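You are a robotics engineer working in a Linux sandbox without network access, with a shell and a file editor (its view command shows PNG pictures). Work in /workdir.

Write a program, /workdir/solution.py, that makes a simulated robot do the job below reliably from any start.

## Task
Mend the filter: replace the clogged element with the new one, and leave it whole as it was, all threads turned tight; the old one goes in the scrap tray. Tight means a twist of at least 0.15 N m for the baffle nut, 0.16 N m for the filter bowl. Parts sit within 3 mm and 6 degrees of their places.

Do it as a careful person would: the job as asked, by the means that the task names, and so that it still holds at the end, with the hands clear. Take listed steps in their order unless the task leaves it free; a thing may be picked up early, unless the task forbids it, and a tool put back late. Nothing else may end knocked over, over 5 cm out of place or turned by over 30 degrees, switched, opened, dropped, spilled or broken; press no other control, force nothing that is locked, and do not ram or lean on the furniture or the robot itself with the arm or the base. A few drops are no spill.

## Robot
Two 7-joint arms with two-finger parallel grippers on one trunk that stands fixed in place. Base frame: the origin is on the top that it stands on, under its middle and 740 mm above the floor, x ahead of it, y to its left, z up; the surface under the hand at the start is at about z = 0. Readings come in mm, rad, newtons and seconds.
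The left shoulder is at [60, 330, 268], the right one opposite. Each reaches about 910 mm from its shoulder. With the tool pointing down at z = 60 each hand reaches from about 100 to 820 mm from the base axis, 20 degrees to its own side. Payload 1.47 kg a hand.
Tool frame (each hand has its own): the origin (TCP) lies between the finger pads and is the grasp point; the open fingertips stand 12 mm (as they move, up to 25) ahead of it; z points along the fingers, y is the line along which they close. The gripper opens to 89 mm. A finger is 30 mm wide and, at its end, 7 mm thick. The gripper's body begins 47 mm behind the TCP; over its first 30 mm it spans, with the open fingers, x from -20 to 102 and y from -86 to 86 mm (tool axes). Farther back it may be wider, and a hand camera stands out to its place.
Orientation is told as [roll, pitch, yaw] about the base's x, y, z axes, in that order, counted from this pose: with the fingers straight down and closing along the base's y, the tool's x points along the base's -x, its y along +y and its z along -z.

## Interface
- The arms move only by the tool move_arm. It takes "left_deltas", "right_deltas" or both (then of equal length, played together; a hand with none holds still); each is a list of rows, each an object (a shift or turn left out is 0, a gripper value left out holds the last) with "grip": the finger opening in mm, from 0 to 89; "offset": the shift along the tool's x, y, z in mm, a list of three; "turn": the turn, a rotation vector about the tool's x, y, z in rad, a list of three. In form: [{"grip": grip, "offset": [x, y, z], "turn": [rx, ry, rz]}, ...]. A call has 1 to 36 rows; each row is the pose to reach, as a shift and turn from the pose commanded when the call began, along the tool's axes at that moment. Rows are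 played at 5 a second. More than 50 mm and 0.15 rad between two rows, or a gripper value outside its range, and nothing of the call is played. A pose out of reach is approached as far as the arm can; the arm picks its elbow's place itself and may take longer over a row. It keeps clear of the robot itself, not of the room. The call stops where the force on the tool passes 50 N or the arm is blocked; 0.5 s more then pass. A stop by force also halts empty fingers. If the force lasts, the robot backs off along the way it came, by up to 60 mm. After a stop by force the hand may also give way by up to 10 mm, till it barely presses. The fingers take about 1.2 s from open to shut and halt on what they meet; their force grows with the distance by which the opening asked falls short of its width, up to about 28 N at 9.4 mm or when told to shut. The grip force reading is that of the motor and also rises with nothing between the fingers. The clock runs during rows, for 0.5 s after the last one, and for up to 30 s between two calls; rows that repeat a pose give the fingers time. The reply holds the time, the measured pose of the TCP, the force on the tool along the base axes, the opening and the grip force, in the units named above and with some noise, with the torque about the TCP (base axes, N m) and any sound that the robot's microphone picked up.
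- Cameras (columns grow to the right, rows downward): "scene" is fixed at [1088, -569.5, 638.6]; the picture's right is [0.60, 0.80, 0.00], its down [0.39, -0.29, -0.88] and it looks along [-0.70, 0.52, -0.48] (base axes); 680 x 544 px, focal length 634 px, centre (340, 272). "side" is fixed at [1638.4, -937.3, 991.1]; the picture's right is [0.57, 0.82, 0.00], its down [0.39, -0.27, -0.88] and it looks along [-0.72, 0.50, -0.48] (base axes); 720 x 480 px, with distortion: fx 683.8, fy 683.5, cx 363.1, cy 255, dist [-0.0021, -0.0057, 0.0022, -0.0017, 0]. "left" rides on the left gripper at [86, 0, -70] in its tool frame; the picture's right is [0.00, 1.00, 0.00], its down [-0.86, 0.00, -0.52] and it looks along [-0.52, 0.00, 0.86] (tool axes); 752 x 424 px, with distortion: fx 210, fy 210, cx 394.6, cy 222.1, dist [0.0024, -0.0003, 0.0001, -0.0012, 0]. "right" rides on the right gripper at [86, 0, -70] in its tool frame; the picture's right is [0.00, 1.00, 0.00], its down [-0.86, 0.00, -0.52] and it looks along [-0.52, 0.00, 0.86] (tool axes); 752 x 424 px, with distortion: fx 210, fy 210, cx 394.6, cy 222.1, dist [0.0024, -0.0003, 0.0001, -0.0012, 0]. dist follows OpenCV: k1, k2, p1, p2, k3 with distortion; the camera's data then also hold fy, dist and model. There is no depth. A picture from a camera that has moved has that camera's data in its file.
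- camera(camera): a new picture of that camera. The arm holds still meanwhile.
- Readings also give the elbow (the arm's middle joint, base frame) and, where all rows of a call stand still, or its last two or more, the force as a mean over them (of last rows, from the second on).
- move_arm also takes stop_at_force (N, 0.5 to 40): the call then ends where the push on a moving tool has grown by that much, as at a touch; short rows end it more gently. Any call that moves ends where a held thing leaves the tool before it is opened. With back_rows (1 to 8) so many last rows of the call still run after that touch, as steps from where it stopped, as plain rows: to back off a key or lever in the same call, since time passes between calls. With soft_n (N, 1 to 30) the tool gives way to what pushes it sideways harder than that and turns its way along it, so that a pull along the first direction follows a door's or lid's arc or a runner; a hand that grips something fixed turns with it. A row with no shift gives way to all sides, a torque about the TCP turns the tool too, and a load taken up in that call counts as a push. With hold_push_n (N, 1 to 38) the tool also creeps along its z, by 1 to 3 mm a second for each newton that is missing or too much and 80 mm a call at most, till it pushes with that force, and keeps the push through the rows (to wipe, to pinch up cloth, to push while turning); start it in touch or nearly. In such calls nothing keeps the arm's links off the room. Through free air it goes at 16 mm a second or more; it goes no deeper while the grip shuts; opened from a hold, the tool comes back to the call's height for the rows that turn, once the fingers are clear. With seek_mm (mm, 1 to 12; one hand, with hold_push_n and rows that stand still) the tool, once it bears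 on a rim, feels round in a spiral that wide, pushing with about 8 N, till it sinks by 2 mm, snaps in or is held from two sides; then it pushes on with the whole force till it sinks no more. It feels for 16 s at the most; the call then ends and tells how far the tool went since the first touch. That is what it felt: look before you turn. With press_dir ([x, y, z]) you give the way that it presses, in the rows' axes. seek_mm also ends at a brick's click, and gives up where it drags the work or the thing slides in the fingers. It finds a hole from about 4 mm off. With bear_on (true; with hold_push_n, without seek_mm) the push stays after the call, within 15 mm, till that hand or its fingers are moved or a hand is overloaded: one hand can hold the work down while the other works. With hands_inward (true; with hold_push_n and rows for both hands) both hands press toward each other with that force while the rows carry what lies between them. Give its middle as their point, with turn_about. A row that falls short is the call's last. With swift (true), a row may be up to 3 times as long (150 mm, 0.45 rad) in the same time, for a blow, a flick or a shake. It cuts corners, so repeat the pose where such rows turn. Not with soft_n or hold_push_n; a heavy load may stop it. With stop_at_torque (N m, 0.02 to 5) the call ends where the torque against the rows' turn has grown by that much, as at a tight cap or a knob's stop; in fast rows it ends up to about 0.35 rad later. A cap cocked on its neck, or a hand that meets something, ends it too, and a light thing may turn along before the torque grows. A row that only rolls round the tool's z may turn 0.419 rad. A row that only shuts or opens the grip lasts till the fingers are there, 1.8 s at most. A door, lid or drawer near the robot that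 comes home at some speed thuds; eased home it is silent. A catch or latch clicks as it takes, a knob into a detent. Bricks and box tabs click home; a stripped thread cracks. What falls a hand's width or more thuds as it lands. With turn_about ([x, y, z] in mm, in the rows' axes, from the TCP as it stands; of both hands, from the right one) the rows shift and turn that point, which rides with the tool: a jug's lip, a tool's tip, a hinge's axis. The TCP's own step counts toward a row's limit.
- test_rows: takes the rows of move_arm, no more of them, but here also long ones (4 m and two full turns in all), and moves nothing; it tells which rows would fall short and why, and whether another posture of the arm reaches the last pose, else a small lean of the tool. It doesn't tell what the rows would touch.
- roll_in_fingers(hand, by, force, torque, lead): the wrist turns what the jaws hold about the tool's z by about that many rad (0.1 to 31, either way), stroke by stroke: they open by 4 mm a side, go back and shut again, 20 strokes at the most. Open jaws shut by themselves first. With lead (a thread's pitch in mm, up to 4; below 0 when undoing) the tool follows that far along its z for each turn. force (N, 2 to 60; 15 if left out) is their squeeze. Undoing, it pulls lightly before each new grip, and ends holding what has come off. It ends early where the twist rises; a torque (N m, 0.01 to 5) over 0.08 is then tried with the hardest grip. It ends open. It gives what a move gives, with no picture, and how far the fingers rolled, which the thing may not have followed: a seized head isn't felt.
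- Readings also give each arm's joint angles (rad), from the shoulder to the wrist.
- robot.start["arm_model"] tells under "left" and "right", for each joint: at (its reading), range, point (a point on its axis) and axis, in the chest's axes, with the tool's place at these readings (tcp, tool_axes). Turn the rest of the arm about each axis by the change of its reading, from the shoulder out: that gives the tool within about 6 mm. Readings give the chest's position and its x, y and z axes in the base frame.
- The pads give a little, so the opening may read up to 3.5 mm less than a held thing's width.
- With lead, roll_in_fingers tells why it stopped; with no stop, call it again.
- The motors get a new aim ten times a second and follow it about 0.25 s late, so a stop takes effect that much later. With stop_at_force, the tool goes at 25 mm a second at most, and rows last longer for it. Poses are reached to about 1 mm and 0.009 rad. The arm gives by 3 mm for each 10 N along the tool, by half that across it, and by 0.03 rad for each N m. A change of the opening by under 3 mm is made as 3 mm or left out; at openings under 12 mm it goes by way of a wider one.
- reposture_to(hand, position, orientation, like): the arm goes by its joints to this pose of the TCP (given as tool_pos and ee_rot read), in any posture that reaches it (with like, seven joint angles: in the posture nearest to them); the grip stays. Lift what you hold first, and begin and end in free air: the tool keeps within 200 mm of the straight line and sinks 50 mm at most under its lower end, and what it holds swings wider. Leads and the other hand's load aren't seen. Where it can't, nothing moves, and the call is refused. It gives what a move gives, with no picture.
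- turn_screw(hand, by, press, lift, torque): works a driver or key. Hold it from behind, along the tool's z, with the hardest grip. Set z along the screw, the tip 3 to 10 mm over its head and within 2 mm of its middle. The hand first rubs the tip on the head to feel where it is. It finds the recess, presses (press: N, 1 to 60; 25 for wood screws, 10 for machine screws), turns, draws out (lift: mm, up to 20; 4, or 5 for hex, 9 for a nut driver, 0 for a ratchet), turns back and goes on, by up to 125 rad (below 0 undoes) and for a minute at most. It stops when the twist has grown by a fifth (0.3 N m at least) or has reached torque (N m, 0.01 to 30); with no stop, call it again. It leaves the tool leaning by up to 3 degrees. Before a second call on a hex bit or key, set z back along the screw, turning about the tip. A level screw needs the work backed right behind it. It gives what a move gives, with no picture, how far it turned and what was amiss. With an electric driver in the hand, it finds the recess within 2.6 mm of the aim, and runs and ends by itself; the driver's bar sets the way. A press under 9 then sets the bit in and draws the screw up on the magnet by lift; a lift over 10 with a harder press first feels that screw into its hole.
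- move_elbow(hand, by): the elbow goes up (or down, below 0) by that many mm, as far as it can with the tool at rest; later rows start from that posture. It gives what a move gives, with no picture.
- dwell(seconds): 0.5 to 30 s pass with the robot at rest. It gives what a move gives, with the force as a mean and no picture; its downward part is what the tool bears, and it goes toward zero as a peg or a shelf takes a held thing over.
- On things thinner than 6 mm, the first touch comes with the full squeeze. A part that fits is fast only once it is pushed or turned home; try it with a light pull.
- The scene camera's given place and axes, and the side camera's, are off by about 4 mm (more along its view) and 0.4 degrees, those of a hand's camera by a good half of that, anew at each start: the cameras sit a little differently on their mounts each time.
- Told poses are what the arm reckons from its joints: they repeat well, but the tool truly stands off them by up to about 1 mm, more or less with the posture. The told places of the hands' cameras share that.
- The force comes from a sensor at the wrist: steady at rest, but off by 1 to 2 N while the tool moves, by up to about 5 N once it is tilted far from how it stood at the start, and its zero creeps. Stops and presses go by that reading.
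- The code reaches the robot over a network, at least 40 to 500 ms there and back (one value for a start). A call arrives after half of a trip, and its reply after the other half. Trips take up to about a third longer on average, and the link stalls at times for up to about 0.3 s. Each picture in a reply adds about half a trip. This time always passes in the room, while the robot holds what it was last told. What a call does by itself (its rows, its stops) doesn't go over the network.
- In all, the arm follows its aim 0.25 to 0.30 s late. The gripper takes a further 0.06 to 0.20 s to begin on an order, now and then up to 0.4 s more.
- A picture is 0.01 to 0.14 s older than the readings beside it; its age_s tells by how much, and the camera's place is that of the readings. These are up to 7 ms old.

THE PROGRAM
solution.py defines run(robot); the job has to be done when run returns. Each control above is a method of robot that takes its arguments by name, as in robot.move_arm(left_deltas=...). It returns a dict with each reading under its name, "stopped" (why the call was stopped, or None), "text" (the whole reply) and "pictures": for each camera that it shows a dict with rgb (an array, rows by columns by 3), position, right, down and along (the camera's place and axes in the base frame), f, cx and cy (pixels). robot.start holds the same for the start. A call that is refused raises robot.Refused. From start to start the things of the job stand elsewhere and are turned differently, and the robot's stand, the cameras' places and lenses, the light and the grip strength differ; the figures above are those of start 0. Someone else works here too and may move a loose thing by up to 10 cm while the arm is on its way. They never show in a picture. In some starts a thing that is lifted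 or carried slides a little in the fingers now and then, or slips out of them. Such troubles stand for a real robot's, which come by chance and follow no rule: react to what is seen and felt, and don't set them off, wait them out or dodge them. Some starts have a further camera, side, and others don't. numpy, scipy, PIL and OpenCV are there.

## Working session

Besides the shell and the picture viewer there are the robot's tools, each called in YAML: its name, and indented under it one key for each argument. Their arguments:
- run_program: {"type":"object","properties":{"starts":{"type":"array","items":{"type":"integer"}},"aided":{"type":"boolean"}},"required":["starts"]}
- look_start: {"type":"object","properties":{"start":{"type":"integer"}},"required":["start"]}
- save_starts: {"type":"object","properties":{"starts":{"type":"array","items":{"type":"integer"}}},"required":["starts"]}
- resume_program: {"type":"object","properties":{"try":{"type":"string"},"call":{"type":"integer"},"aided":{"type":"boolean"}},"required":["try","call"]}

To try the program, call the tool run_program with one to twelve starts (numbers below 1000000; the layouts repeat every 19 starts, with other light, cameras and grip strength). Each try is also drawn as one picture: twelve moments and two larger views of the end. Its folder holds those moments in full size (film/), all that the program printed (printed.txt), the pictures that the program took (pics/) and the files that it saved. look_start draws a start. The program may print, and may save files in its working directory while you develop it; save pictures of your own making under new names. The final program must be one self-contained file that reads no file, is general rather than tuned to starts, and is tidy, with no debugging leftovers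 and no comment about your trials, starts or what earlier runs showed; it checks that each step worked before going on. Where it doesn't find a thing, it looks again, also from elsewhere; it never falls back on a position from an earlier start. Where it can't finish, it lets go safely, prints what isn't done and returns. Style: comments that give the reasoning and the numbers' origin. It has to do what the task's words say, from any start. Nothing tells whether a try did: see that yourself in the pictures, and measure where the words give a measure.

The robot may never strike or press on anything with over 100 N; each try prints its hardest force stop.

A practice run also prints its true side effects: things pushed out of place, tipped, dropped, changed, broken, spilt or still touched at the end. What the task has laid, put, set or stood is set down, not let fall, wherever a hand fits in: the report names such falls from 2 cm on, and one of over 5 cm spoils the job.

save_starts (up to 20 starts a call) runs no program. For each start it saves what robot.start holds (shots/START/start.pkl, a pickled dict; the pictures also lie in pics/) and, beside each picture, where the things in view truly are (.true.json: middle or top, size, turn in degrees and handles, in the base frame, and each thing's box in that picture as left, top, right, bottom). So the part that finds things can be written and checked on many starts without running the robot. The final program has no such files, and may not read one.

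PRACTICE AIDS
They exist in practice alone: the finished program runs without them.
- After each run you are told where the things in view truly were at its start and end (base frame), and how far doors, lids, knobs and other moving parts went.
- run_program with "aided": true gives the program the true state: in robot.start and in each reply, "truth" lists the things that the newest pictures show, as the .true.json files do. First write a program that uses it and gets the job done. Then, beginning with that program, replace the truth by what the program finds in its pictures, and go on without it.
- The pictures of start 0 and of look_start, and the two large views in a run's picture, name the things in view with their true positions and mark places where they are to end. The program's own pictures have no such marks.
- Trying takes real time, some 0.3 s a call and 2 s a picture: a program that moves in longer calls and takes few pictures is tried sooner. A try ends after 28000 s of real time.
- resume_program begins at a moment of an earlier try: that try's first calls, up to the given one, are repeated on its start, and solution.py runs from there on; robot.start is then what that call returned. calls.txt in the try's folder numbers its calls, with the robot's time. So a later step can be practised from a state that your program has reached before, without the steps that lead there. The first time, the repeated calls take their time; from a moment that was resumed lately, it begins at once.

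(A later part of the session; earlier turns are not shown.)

run_program:
  starts: [0,1,3,6,12,13,14,15,16,17,18]
  aided: true

```text
start 0: the program ran to its end; ended at 1561 s after 774 calls; force stops 0; side effects: none; picture: runs/046_start0/film.png
truly, at the start (base frame, mm): new element middle [647.0, -44.0, 17.0], turned 54.0 degrees; baffle nut middle [500.0, -57.0, 103.0], turned 0.0 degrees; filter bowl middle [500.0, -57.0, 101.0], turned 0.0 degrees; bowl guard middle [500.0, -57.0, 82.0], turned 0.0 degrees; clogged element middle [500.0, -57.0, 79.0], turned 0.0 degrees; filter scrap top [199.0, -135.0, 4.0], turned 12.0 degrees; leaflet middle [623.0, 190.0, 133.0], turned -4.0 degrees; scrap tray middle [199.0, -135.0, 15.0], turned 12.0 degrees
truly, at the end (base frame, mm): new element middle [647.0, -44.0, 17.0], turned 54.0 degrees; baffle nut middle [261.0, 102.0, 7.0], turned 151.0 degrees; filter bowl middle [680.0, -258.0, 51.0], turned -11.0 degrees; bowl guard middle [501.0, -258.0, 32.0], turned -20.0 degrees; clogged element middle [500.0, -57.0, 79.0], turned 0.0 degrees; filter scrap top [199.0, -135.0, 4.0], turned 12.0 degrees
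e nut t0 z7 gap133 ok t0 back_off1; e nut t180 z7 gap106 ok t0 back_off3 survey1 right_nut1; e nut t180 z7 gap31 ok t0 back_off1 right_nut1; e nut t180 z7 gap101 ok t0 make_room1 back_off4 survey2 right_nut2; e nut t0 z7 gap77 ok t0 back_off1; e nut t109 z14 gap83 ok t0 back_off5 right_nut4

start 1: the program ran to its end; ended at 1215 s after 699 calls; force stops 0; side effects: none; picture: runs/046_start1/film.png
truly, at the start (base frame, mm): new element middle [429.0, -139.0, 17.0], turned 120.0 degrees; baffle nut middle [207.0, -76.0, 103.0], turned -45.0 degrees; filter bowl middle [207.0, -76.0, 101.0], turned -45.0 degrees; bowl guard middle [207.0, -76.0, 82.0], turned -45.0 degrees; clogged element middle [207.0, -76.0, 79.0], turned -45.0 degrees; filter scrap top [85.0, 149.0, 4.0], turned -34.0 degrees; leaflet middle [490.0, 75.0, 133.0], turned -60.0 degrees
truly, at the end (base frame, mm): new element middle [425.0, -138.0, 17.0], turned 121.0 degrees; baffle nut middle [212.0, 283.0, 14.0], turned 90.0 degrees; filter bowl middle [328.0, -175.0, 51.0], turned -63.0 degrees; bowl guard middle [367.0, -296.0, 32.0], turned -99.0 degrees; clogged element middle [207.0, -76.0, 79.0], turned -45.0 degrees; filter scrap top [85.0, 149.0, 4.0], turned -34.0 degrees
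e nut t180 z7 gap-3 ok t0 back_off1 right_nut1; e nut t139 z13 gap-10 ok t0 back_off1 right_nut1; e nut t109 z14 gap73 FAIL isn't where it was back_off13 survey2 right_nut1

start 3: the program ran to its end; ended at 1370 s after 601 calls; force stops 1, the hardest at 50 N; side effects: none; picture: runs/046_start3/film.png
truly, at the start (base frame, mm): new element middle [369.0, -247.0, 17.0], turned -152.0 degrees; baffle nut middle [172.0, -182.0, 103.0], turned -45.0 degrees; filter bowl middle [172.0, -182.0, 101.0], turned -45.0 degrees; bowl guard middle [172.0, -182.0, 82.0], turned -45.0 degrees; clogged element middle [172.0, -182.0, 79.0], turned -45.0 degrees; filter scrap top [108.0, 106.0, 4.0], turned -74.0 degrees; leaflet middle [474.0, 41.0, 133.0], turned -48.0 degrees
truly, at the end (base frame, mm): new element middle [369.0, -247.0, 17.0], turned -152.0 degrees; baffle nut middle [372.0, -142.0, 7.0], turned 144.0 degrees; filter bowl middle [353.0, -402.0, 51.0], turned -100.0 degrees; bowl guard middle [273.0, -62.0, 32.0], turned -46.0 degrees; clogged element middle [172.0, -182.0, 79.0], turned -45.0 degrees; filter scrap top [108.0, 106.0, 4.0], turned -74.0 degrees
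e nut t0 z7 gap58 ok t0 back_off1; e nut t180 z7 gap41 ok t0 back_off1 right_nut1; e nut t180 z7 gap20 ok t0 back_off1 right_nut1; e nut t0 z7 gap57 ok t0 back_off1; e nut t180 z7 gap20 ok t0 back_off1 right_nut1; e nut t109 z14 gap38 ok t0 back_off2 right_nut2

start 6: the program ran to its end; ended at 1829 s after 794 calls; force stops 0; side effects: none; picture: runs/046_start6/film.png
truly, at the start (base frame, mm): new element middle [128.0, -91.0, 17.0], turned 119.0 degrees; baffle nut middle [193.0, -150.0, 103.0], turned -90.0 degrees; filter bowl middle [193.0, -150.0, 101.0], turned -90.0 degrees; bowl guard middle [193.0, -150.0, 82.0], turned -90.0 degrees; clogged element middle [193.0, -150.0, 79.0], turned -90.0 degrees; filter scrap top [192.0, 142.0, 4.0], turned -113.0 degrees; leaflet middle [590.0, -84.0, 133.0], turned -80.0 degrees
truly, at the end (base frame, mm): new element middle [128.0, -91.0, 17.0], turned 119.0 degrees; baffle nut middle [332.0, 31.0, 7.0], turned 172.0 degrees; filter bowl middle [374.0, -309.0, 51.0], turned -126.0 degrees; bowl guard middle [354.0, -149.0, 32.0], turned -112.0 degrees; clogged element middle [193.0, -150.0, 79.0], turned -90.0 degrees; filter scrap top [192.0, 142.0, 4.0], turned -113.0 degrees
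e nut t109 z14 gap57 ok t0 back_off1 right_nut1; e nut t180 z7 gap43 ok t0 back_off1 right_nut1; e nut t180 z7 gap15 ok t0 back_off2 right_nut2; e nut t180 z7 gap79 ok t0 back_off1 survey1 right_nut1; e nut t180 z7 gap38 ok t0 back_off2 right_nut2; e nut t180 z7 gap69 ok t0 back_off1 right_nut1

start 12: the program ran to its end; ended at 1637 s after 674 calls; force stops 0; side effects: none; picture: runs/046_start12/film.png
truly, at the start (base frame, mm): new element middle [623.0, -99.0, 17.0], turned -146.0 degrees; baffle nut middle [500.0, -57.0, 103.0], turned 0.0 degrees; filter bowl middle [500.0, -57.0, 101.0], turned 0.0 degrees; bowl guard middle [500.0, -57.0, 82.0], turned 0.0 degrees; clogged element middle [500.0, -57.0, 79.0], turned 0.0 degrees; filter scrap top [206.0, -23.0, 4.0], turned -13.0 degrees; leaflet middle [582.0, 218.0, 133.0], turned 8.0 degrees; scrap tray middle [206.0, -23.0, 15.0], turned -13.0 degrees
truly, at the end (base frame, mm): new element middle [623.0, -99.0, 17.0], turned -146.0 degrees; baffle nut middle [244.0, 390.0, 7.0], turned -54.0 degrees; filter bowl middle [680.0, -257.0, 51.0], turned -15.0 degrees; bowl guard middle [500.0, -258.0, 32.0], turned -23.0 degrees; clogged element middle [500.0, -58.0, 79.0], turned 1.0 degrees; filter scrap top [206.0, -22.0, 4.0], turned -14.0 degrees
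e nut t0 z7 gap109 ok t0 back_off1; e nut t180 z7 gap47 ok t0 back_off1 right_nut1; e nut t34 z103 gap106 ok t0 back_off1; e nut t180 z7 gap33 ok t0 back_off2 right_nut1; e nut t0 z7 gap85 FAIL ut is out of reach make_room16 back_off13 survey9 right_nut12

start 13: the program ran to its end; ended at 1822 s after 785 calls; force stops 0; side effects: none; picture: runs/046_start13/film.png
truly, at the start (base frame, mm): new element middle [457.0, -343.0, 17.0], turned 13.0 degrees; baffle nut middle [207.0, -217.0, 103.0], turned -45.0 degrees; filter bowl middle [207.0, -217.0, 101.0], turned -45.0 degrees; bowl guard middle [207.0, -217.0, 82.0], turned -45.0 degrees; clogged element middle [207.0, -217.0, 79.0], turned -45.0 degrees; filter scrap top [104.0, 102.0, 4.0], turned -67.0 degrees; leaflet middle [511.0, -69.0, 133.0], turned -32.0 degrees
truly, at the end (base frame, mm): new element middle [457.0, -343.0, 17.0], turned 13.0 degrees; baffle nut middle [187.0, -37.0, 7.0], turned 139.0 degrees; filter bowl middle [367.0, -276.0, 51.0], turned -61.0 degrees; bowl guard middle [327.0, -476.0, 32.0], turned -111.0 degrees; clogged element middle [207.0, -217.0, 79.0], turned -45.0 degrees; filter scrap top [104.0, 102.0, 4.0], turned -67.0 degrees
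e nut t180 z7 gap141 ok t0 back_off2 right_nut1; e nut t180 z7 gap223 ok t0 back_off1 right_nut1; e nut t180 z7 gap279 ok t0 back_off1 right_nut1; e nut t0 z7 gap173 ok t0 back_off1; e nut t109 z14 gap165 ok t0 back_off3 survey1 right_nut3; e nut t180 z7 gap121 ok t0 back_off2 right_nut2

start 14: the program ran to its end; ended at 1261 s after 555 calls; force stops 0; side effects: none; picture: runs/046_start14/film.png
truly, at the start (base frame, mm): new element middle [425.0, -104.0, 17.0], turned 89.0 degrees; baffle nut middle [313.0, -182.0, 103.0], turned -45.0 degrees; filter bowl middle [313.0, -182.0, 101.0], turned -45.0 degrees; bowl guard middle [313.0, -182.0, 82.0], turned -45.0 degrees; clogged element middle [313.0, -182.0, 79.0], turned -45.0 degrees; filter scrap top [203.0, -32.0, 4.0], turned -60.0 degrees; leaflet middle [633.0, -49.0, 133.0], turned -43.0 degrees; scrap tray middle [203.0, -32.0, 15.0], turned -60.0 degrees
truly, at the end (base frame, mm): new element middle [425.0, -104.0, 17.0], turned 89.0 degrees; baffle nut middle [473.0, -222.0, 7.0], turned 15.0 degrees; filter bowl middle [334.0, -461.0, 51.0], turned -90.0 degrees; bowl guard middle [454.0, -342.0, 32.0], turned -77.0 degrees; clogged element middle [313.0, -182.0, 79.0], turned -45.0 degrees; filter scrap top [203.0, -32.0, 4.0], turned -60.0 degrees
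e nut t180 z7 gap168 ok t0 back_off1 right_nut1; e nut t180 z7 gap115 ok t0 back_off1 right_nut1; e nut t0 z7 gap124 ok t0 back_off2; e nut t0 z7 gap109 ok t0 back_off1; e nut t0 z7 gap60 ok t0 back_off2 right_nut1; e nut t0 z7 gap114 ok t0 back_off2 survey1

start 15: the program ran to its end; ended at 1414 s after 430 calls; force stops 0; side effects: none; picture: runs/046_start15/film.png
truly, at the start (base frame, mm): new element middle [415.0, 123.0, 17.0], turned -167.0 degrees; baffle nut middle [600.0, 57.0, 103.0], turned 180.0 degrees; filter bowl middle [600.0, 57.0, 101.0], turned 180.0 degrees; bowl guard middle [600.0, 57.0, 82.0], turned 180.0 degrees; clogged element middle [600.0, 57.0, 79.0], turned 180.0 degrees; filter scrap top [866.0, 147.0, 4.0], turned 150.0 degrees; leaflet middle [593.0, -217.0, 133.0], turned 165.0 degrees
truly, at the end (base frame, mm): new element middle [415.0, 123.0, 17.0], turned -167.0 degrees; baffle nut middle [401.0, -234.0, 17.0], turned 19.0 degrees; filter bowl middle [422.0, 276.0, 51.0], turned -151.0 degrees; bowl guard middle [600.0, 257.0, 32.0], turned -161.0 degrees; clogged element middle [600.0, 57.0, 79.0], turned -180.0 degrees; filter scrap top [866.0, 147.0, 4.0], turned 150.0 degrees
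e nut t109 z17 gap-44 FAIL ut is out of reach make_room11 back_off13 survey13

start 16: the program ran to its end; ended at 1178 s after 1184 calls; force stops 0; side effects: filter baffle is still touched; picture: runs/046_start16/film.png
truly, at the start (base frame, mm): new element middle [657.0, 134.0, 17.0], turned -49.0 degrees; baffle nut middle [600.0, 57.0, 103.0], turned 180.0 degrees; filter bowl middle [600.0, 57.0, 101.0], turned 180.0 degrees; bowl guard middle [600.0, 57.0, 82.0], turned 180.0 degrees; clogged element middle [600.0, 57.0, 79.0], turned 180.0 degrees; filter scrap top [888.0, 127.0, 4.0], turned 147.0 degrees
truly, at the end (base frame, mm): new element middle [657.0, 134.0, 17.0], turned -49.0 degrees; baffle nut middle [487.0, 135.0, 228.0], turned 119.0 degrees; filter bowl middle [380.0, 58.0, 51.0], turned 176.0 degrees; bowl guard middle [539.0, 257.0, 32.0], turned -162.0 degrees; clogged element middle [600.0, 57.0, 79.0], turned -180.0 degrees; filter scrap top [888.0, 127.0, 4.0], turned 147.0 degrees
e nut t180 z7 gap90 FAIL he baffle nut down back_off13 right_nut1

start 17: the program ran to its end; ended at 1255 s after 1248 calls; force stops 0; side effects: filter baffle is still touched; picture: runs/046_start17/film.png
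truly, at the start (base frame, mm): new element middle [215.0, -222.0, 17.0], turned 127.0 degrees; baffle nut middle [193.0, 50.0, 103.0], turned -90.0 degrees; filter bowl middle [193.0, 50.0, 101.0], turned -90.0 degrees; bowl guard middle [193.0, 50.0, 82.0], turned -90.0 degrees; clogged element middle [193.0, 50.0, 79.0], turned -90.0 degrees; filter scrap top [217.0, 221.0, 4.0], turned -113.0 degrees; leaflet middle [508.0, -39.0, 133.0], turned -89.0 degrees; scrap tray middle [217.0, 221.0, 15.0], turned -113.0 degrees
truly, at the end (base frame, mm): new element middle [215.0, -222.0, 17.0], turned 127.0 degrees; baffle nut middle [486.0, 134.0, 226.0], turned -48.0 degrees; filter bowl middle [313.0, 51.0, 51.0], turned -61.0 degrees; bowl guard middle [193.0, -110.0, 32.0], turned -99.0 degrees; clogged element middle [193.0, 50.0, 79.0], turned -90.0 degrees; filter scrap top [217.0, 221.0, 4.0], turned -113.0 degrees; leaflet middle [508.0, -39.0, 133.0], turned -89.0 degrees; scrap tray middle [217.0, 221.0, 15.0], turned -113.0 degrees
e nut t180 z7 gap152 ok t0 back_off1 right_nut1; e nut t0 z7 gap111 ok t0 back_off1; e nut t0 z7 gap78 FAIL he baffle nut down back_off13

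start 18: the program ran to its end; ended at 571 s after 158 calls; force stops 0; side effects: filter baffle is still touched; picture: runs/046_start18/film.png
truly, at the start (base frame, mm): new element middle [194.0, -278.0, 17.0], turned -4.0 degrees; baffle nut middle [193.0, -50.0, 103.0], turned -90.0 degrees; filter bowl middle [193.0, -50.0, 101.0], turned -90.0 degrees; bowl guard middle [193.0, -50.0, 82.0], turned -90.0 degrees; clogged element middle [193.0, -50.0, 79.0], turned -90.0 degrees; filter scrap top [284.0, 227.0, 4.0], turned -55.0 degrees; leaflet middle [501.0, -48.0, 133.0], turned -93.0 degrees; scrap tray middle [284.0, 227.0, 15.0], turned -55.0 degrees
truly, at the end (base frame, mm): new element middle [194.0, -278.0, 17.0], turned -4.0 degrees; baffle nut middle [314.0, 70.0, 127.0], turned -86.0 degrees; filter bowl middle [314.0, -51.0, 51.0], turned -96.0 degrees; bowl guard middle [133.0, 150.0, 32.0], turned -74.0 degrees; clogged element middle [193.0, -50.0, 79.0], turned -90.0 degrees; filter scrap top [284.0, 227.0, 4.0], turned -55.0 degrees; scrap tray middle [284.0, 227.0, 15.0], turned -55.0 degrees; leaflet middle [501.0, -48.0, 133.0], turned -93.0 degrees
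```

```bash
cd /workdir && tail -12 runs/046_start18/log.txt | cut -c1-160; echo == 3; grep -n -B7 -A2 "50 N\|passed\|over 50\|blocked" runs/046_start3/log.txt | cut -c1-230 | head -30; echo == 16; grep -n -m1 -B12 "no way to set" runs/046_start16/log.txt | cut -c1-150;  echo == 17; grep -n -m1 -B12 "no way to set" runs/046_start17/log.txt | cut -c1-150
```

```text
  568.1 r move [314.8, 69.6, 28.1] roll=3.14 t=0.00 w=23.5 F=[-0.1, 0.5, 0.5] J=[0.9, 0.1, -0.1] 
  571.0 r move [313.8, 70.1, 148.6] roll=3.14 t=0.00 w=23.5 F=[-0.5, 1.0, 0.3] J=[0.9, 0.1, -0.0] 
Traceback (most recent call last):
  File "solution.py", line 1509, in run
    _run(robot)
    ~~~~^^^^^^^
  File "solution.py", line 1553, in _run
    arm.travel(way, part.width)
               ^^^
UnboundLocalError: cannot access local variable 'way' where it is not associated with a value

CPU 28.663297973
== 3
742-  1071.6 r move [438.8, -222.3, 32.4] roll=2.82 t=0.88 w=32.0 F=[-1.2, 1.0, 1.8] J=[2.4, -2.1, -2.5] ["stopped in row 6 (right hand): the force on the tool changed by as much as was asked; the commanded pose now lies on the ro
743--- touch [438.89, -222.5, 31.37, 3.09, 0.87] 31.37 -> 1.03 cpu 0.0
744-  1073.0 r move [438.9, -222.3, 32.3] roll=2.82 t=0.88 w=56.0 F=[-1.5, 1.0, 1.1] J=[2.4, -2.1, -2.5] 
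745-  1077.4 r move [463.5, -223.9, 50.6] roll=2.83 t=-0.39 w=56.0 F=[-1.1, -0.9, -0.4] J=[2.4, -2.1, -0.5] 
746-  1079.2 r move [463.7, -224.3, 33.8] roll=2.83 t=-0.39 w=56.0 F=[-0.9, -0.6, 0.1] J=[2.4, -2.1, -0.5] 
747-  1080.8 r move [463.5, -223.7, 34.0] roll=2.84 t=-0.38 w=32.8 F=[-1.2, -0.9, 0.7] J=[2.4, -2.1, -0.5] 
748-  1085.3 r move [439.4, -223.4, 47.9] roll=2.82 t=0.87 w=32.8 F=[-1.7, 1.0, 1.1] J=[2.4, -2.0, -2.5] 
749:  1087.2 r move [438.4, -221.7, 27.9] roll=2.81 t=0.88 w=32.8 F=[-1.3, 1.8, 1.6] J=[2.4, -2.1, -2.5] ['stopped in row 7 (right hand): the force on the tool passed its limit at 50 N (the readings are from after the stop); the c
750-  1088.0 r move [438.6, -221.9, 27.6] roll=2.81 t=0.88 w=32.8 F=[-2.0, 1.3, 1.5] J=[2.4, -2.1, -2.5] ["stopped in row 1 (right hand): the force on the tool changed by as much as was asked; the commanded pose now lies on the ro
751--- touch [438.89, -222.5, 26.37, 3.09, 0.87] 26.37 -> 1.23 cpu 0.0
== 16
301-   fit bowl guard [540.1, 255.57, 0.0, 0.0, 0.0] d [-0.02, -0.48, 0.0] s=0.65
302-   fit filter bowl [380.7, 57.87, 0.0, 0.0, 0.0] d [0.1, -0.04, 0.0] s=0.52
303--- review left baffle nut -> False cpu 0.9
304-  696.7 l move [441.5, 176.4, 71.0] roll=3.14 t=0.01 w=48.8 F=[-0.1, 0.0, -0.2] J=[2.7, -1.8, 2.1] 
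305-   shot 28
306-   fit baffle nut [441.59, 175.68, 0.0, 0.0, 0.0] d [0.29, -0.35, 0.0] s=0.60
307-  699.0 l move [441.2, 176.3, 56.1] roll=3.14 t=0.00 w=48.8 F=[0.3, 0.1, -0.3] J=[2.7, -1.8, 2.0] 
308-  701.6 l move [441.9, 175.3, 28.5] roll=3.15 t=-0.01 w=48.8 F=[-0.1, 0.1, -0.2] J=[2.7, -1.9, 2.0] 
309-  703.8 l move [441.9, 175.2, 28.6] roll=3.15 t=-0.01 w=24.1 F=[0.0, 0.0, -0.2] J=[2.7, -1.9, 2.0] 
310-  707.0 l move [442.0, 175.6, 148.7] roll=3.15 t=-0.01 w=24.1 F=[0.1, -0.2, -0.5] J=[2.6, -1.7, 2.2] 
311->> put_down left _
312--- plan _ 120 36.8 -> None cpu 0.2
313:Setback: there is no way to set the baffle nut down.
== 17
496-   search scrap tray 5292 [214.03, 220.31, 0.0, 1.16, 0.0] s=0.34
497-   fit baffle nut [405.12, 271.6, 0.0, 0.0, 0.0] d [0.06, 0.03, 0.0] s=0.57
498--- review left baffle nut -> False cpu 0.3
499-  894.4 l move [405.5, 270.6, 71.0] roll=3.14 t=-0.01 w=48.8 F=[0.4, 0.1, -0.3] J=[2.3, -1.8, 2.2] 
500-   shot 51
501-   fit baffle nut [405.32, 271.62, 0.0, 0.0, 0.0] d [0.2, 0.02, 0.0] s=0.65
502-  896.5 l move [404.4, 271.7, 55.5] roll=3.14 t=0.00 w=48.8 F=[0.7, 0.1, -0.1] J=[2.4, -1.9, 2.2] 
503-  899.0 l move [405.5, 272.2, 29.5] roll=3.14 t=-0.01 w=48.8 F=[0.7, -0.3, 0.0] J=[2.4, -1.9, 2.1] 
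504-  901.0 l move [405.6, 272.3, 29.6] roll=3.14 t=-0.01 w=24.8 F=[0.7, -0.2, 0.0] J=[2.4, -1.9, 2.1] 
505-  904.1 l move [405.4, 271.9, 149.9] roll=3.14 t=-0.00 w=24.8 F=[0.6, 0.0, 0.0] J=[2.2, -1.6, 2.4] 
506->> put_down left _
507--- plan _ 120 36.8 -> None cpu 0.6
508:Setback: there is no way to set the baffle nut down.
```

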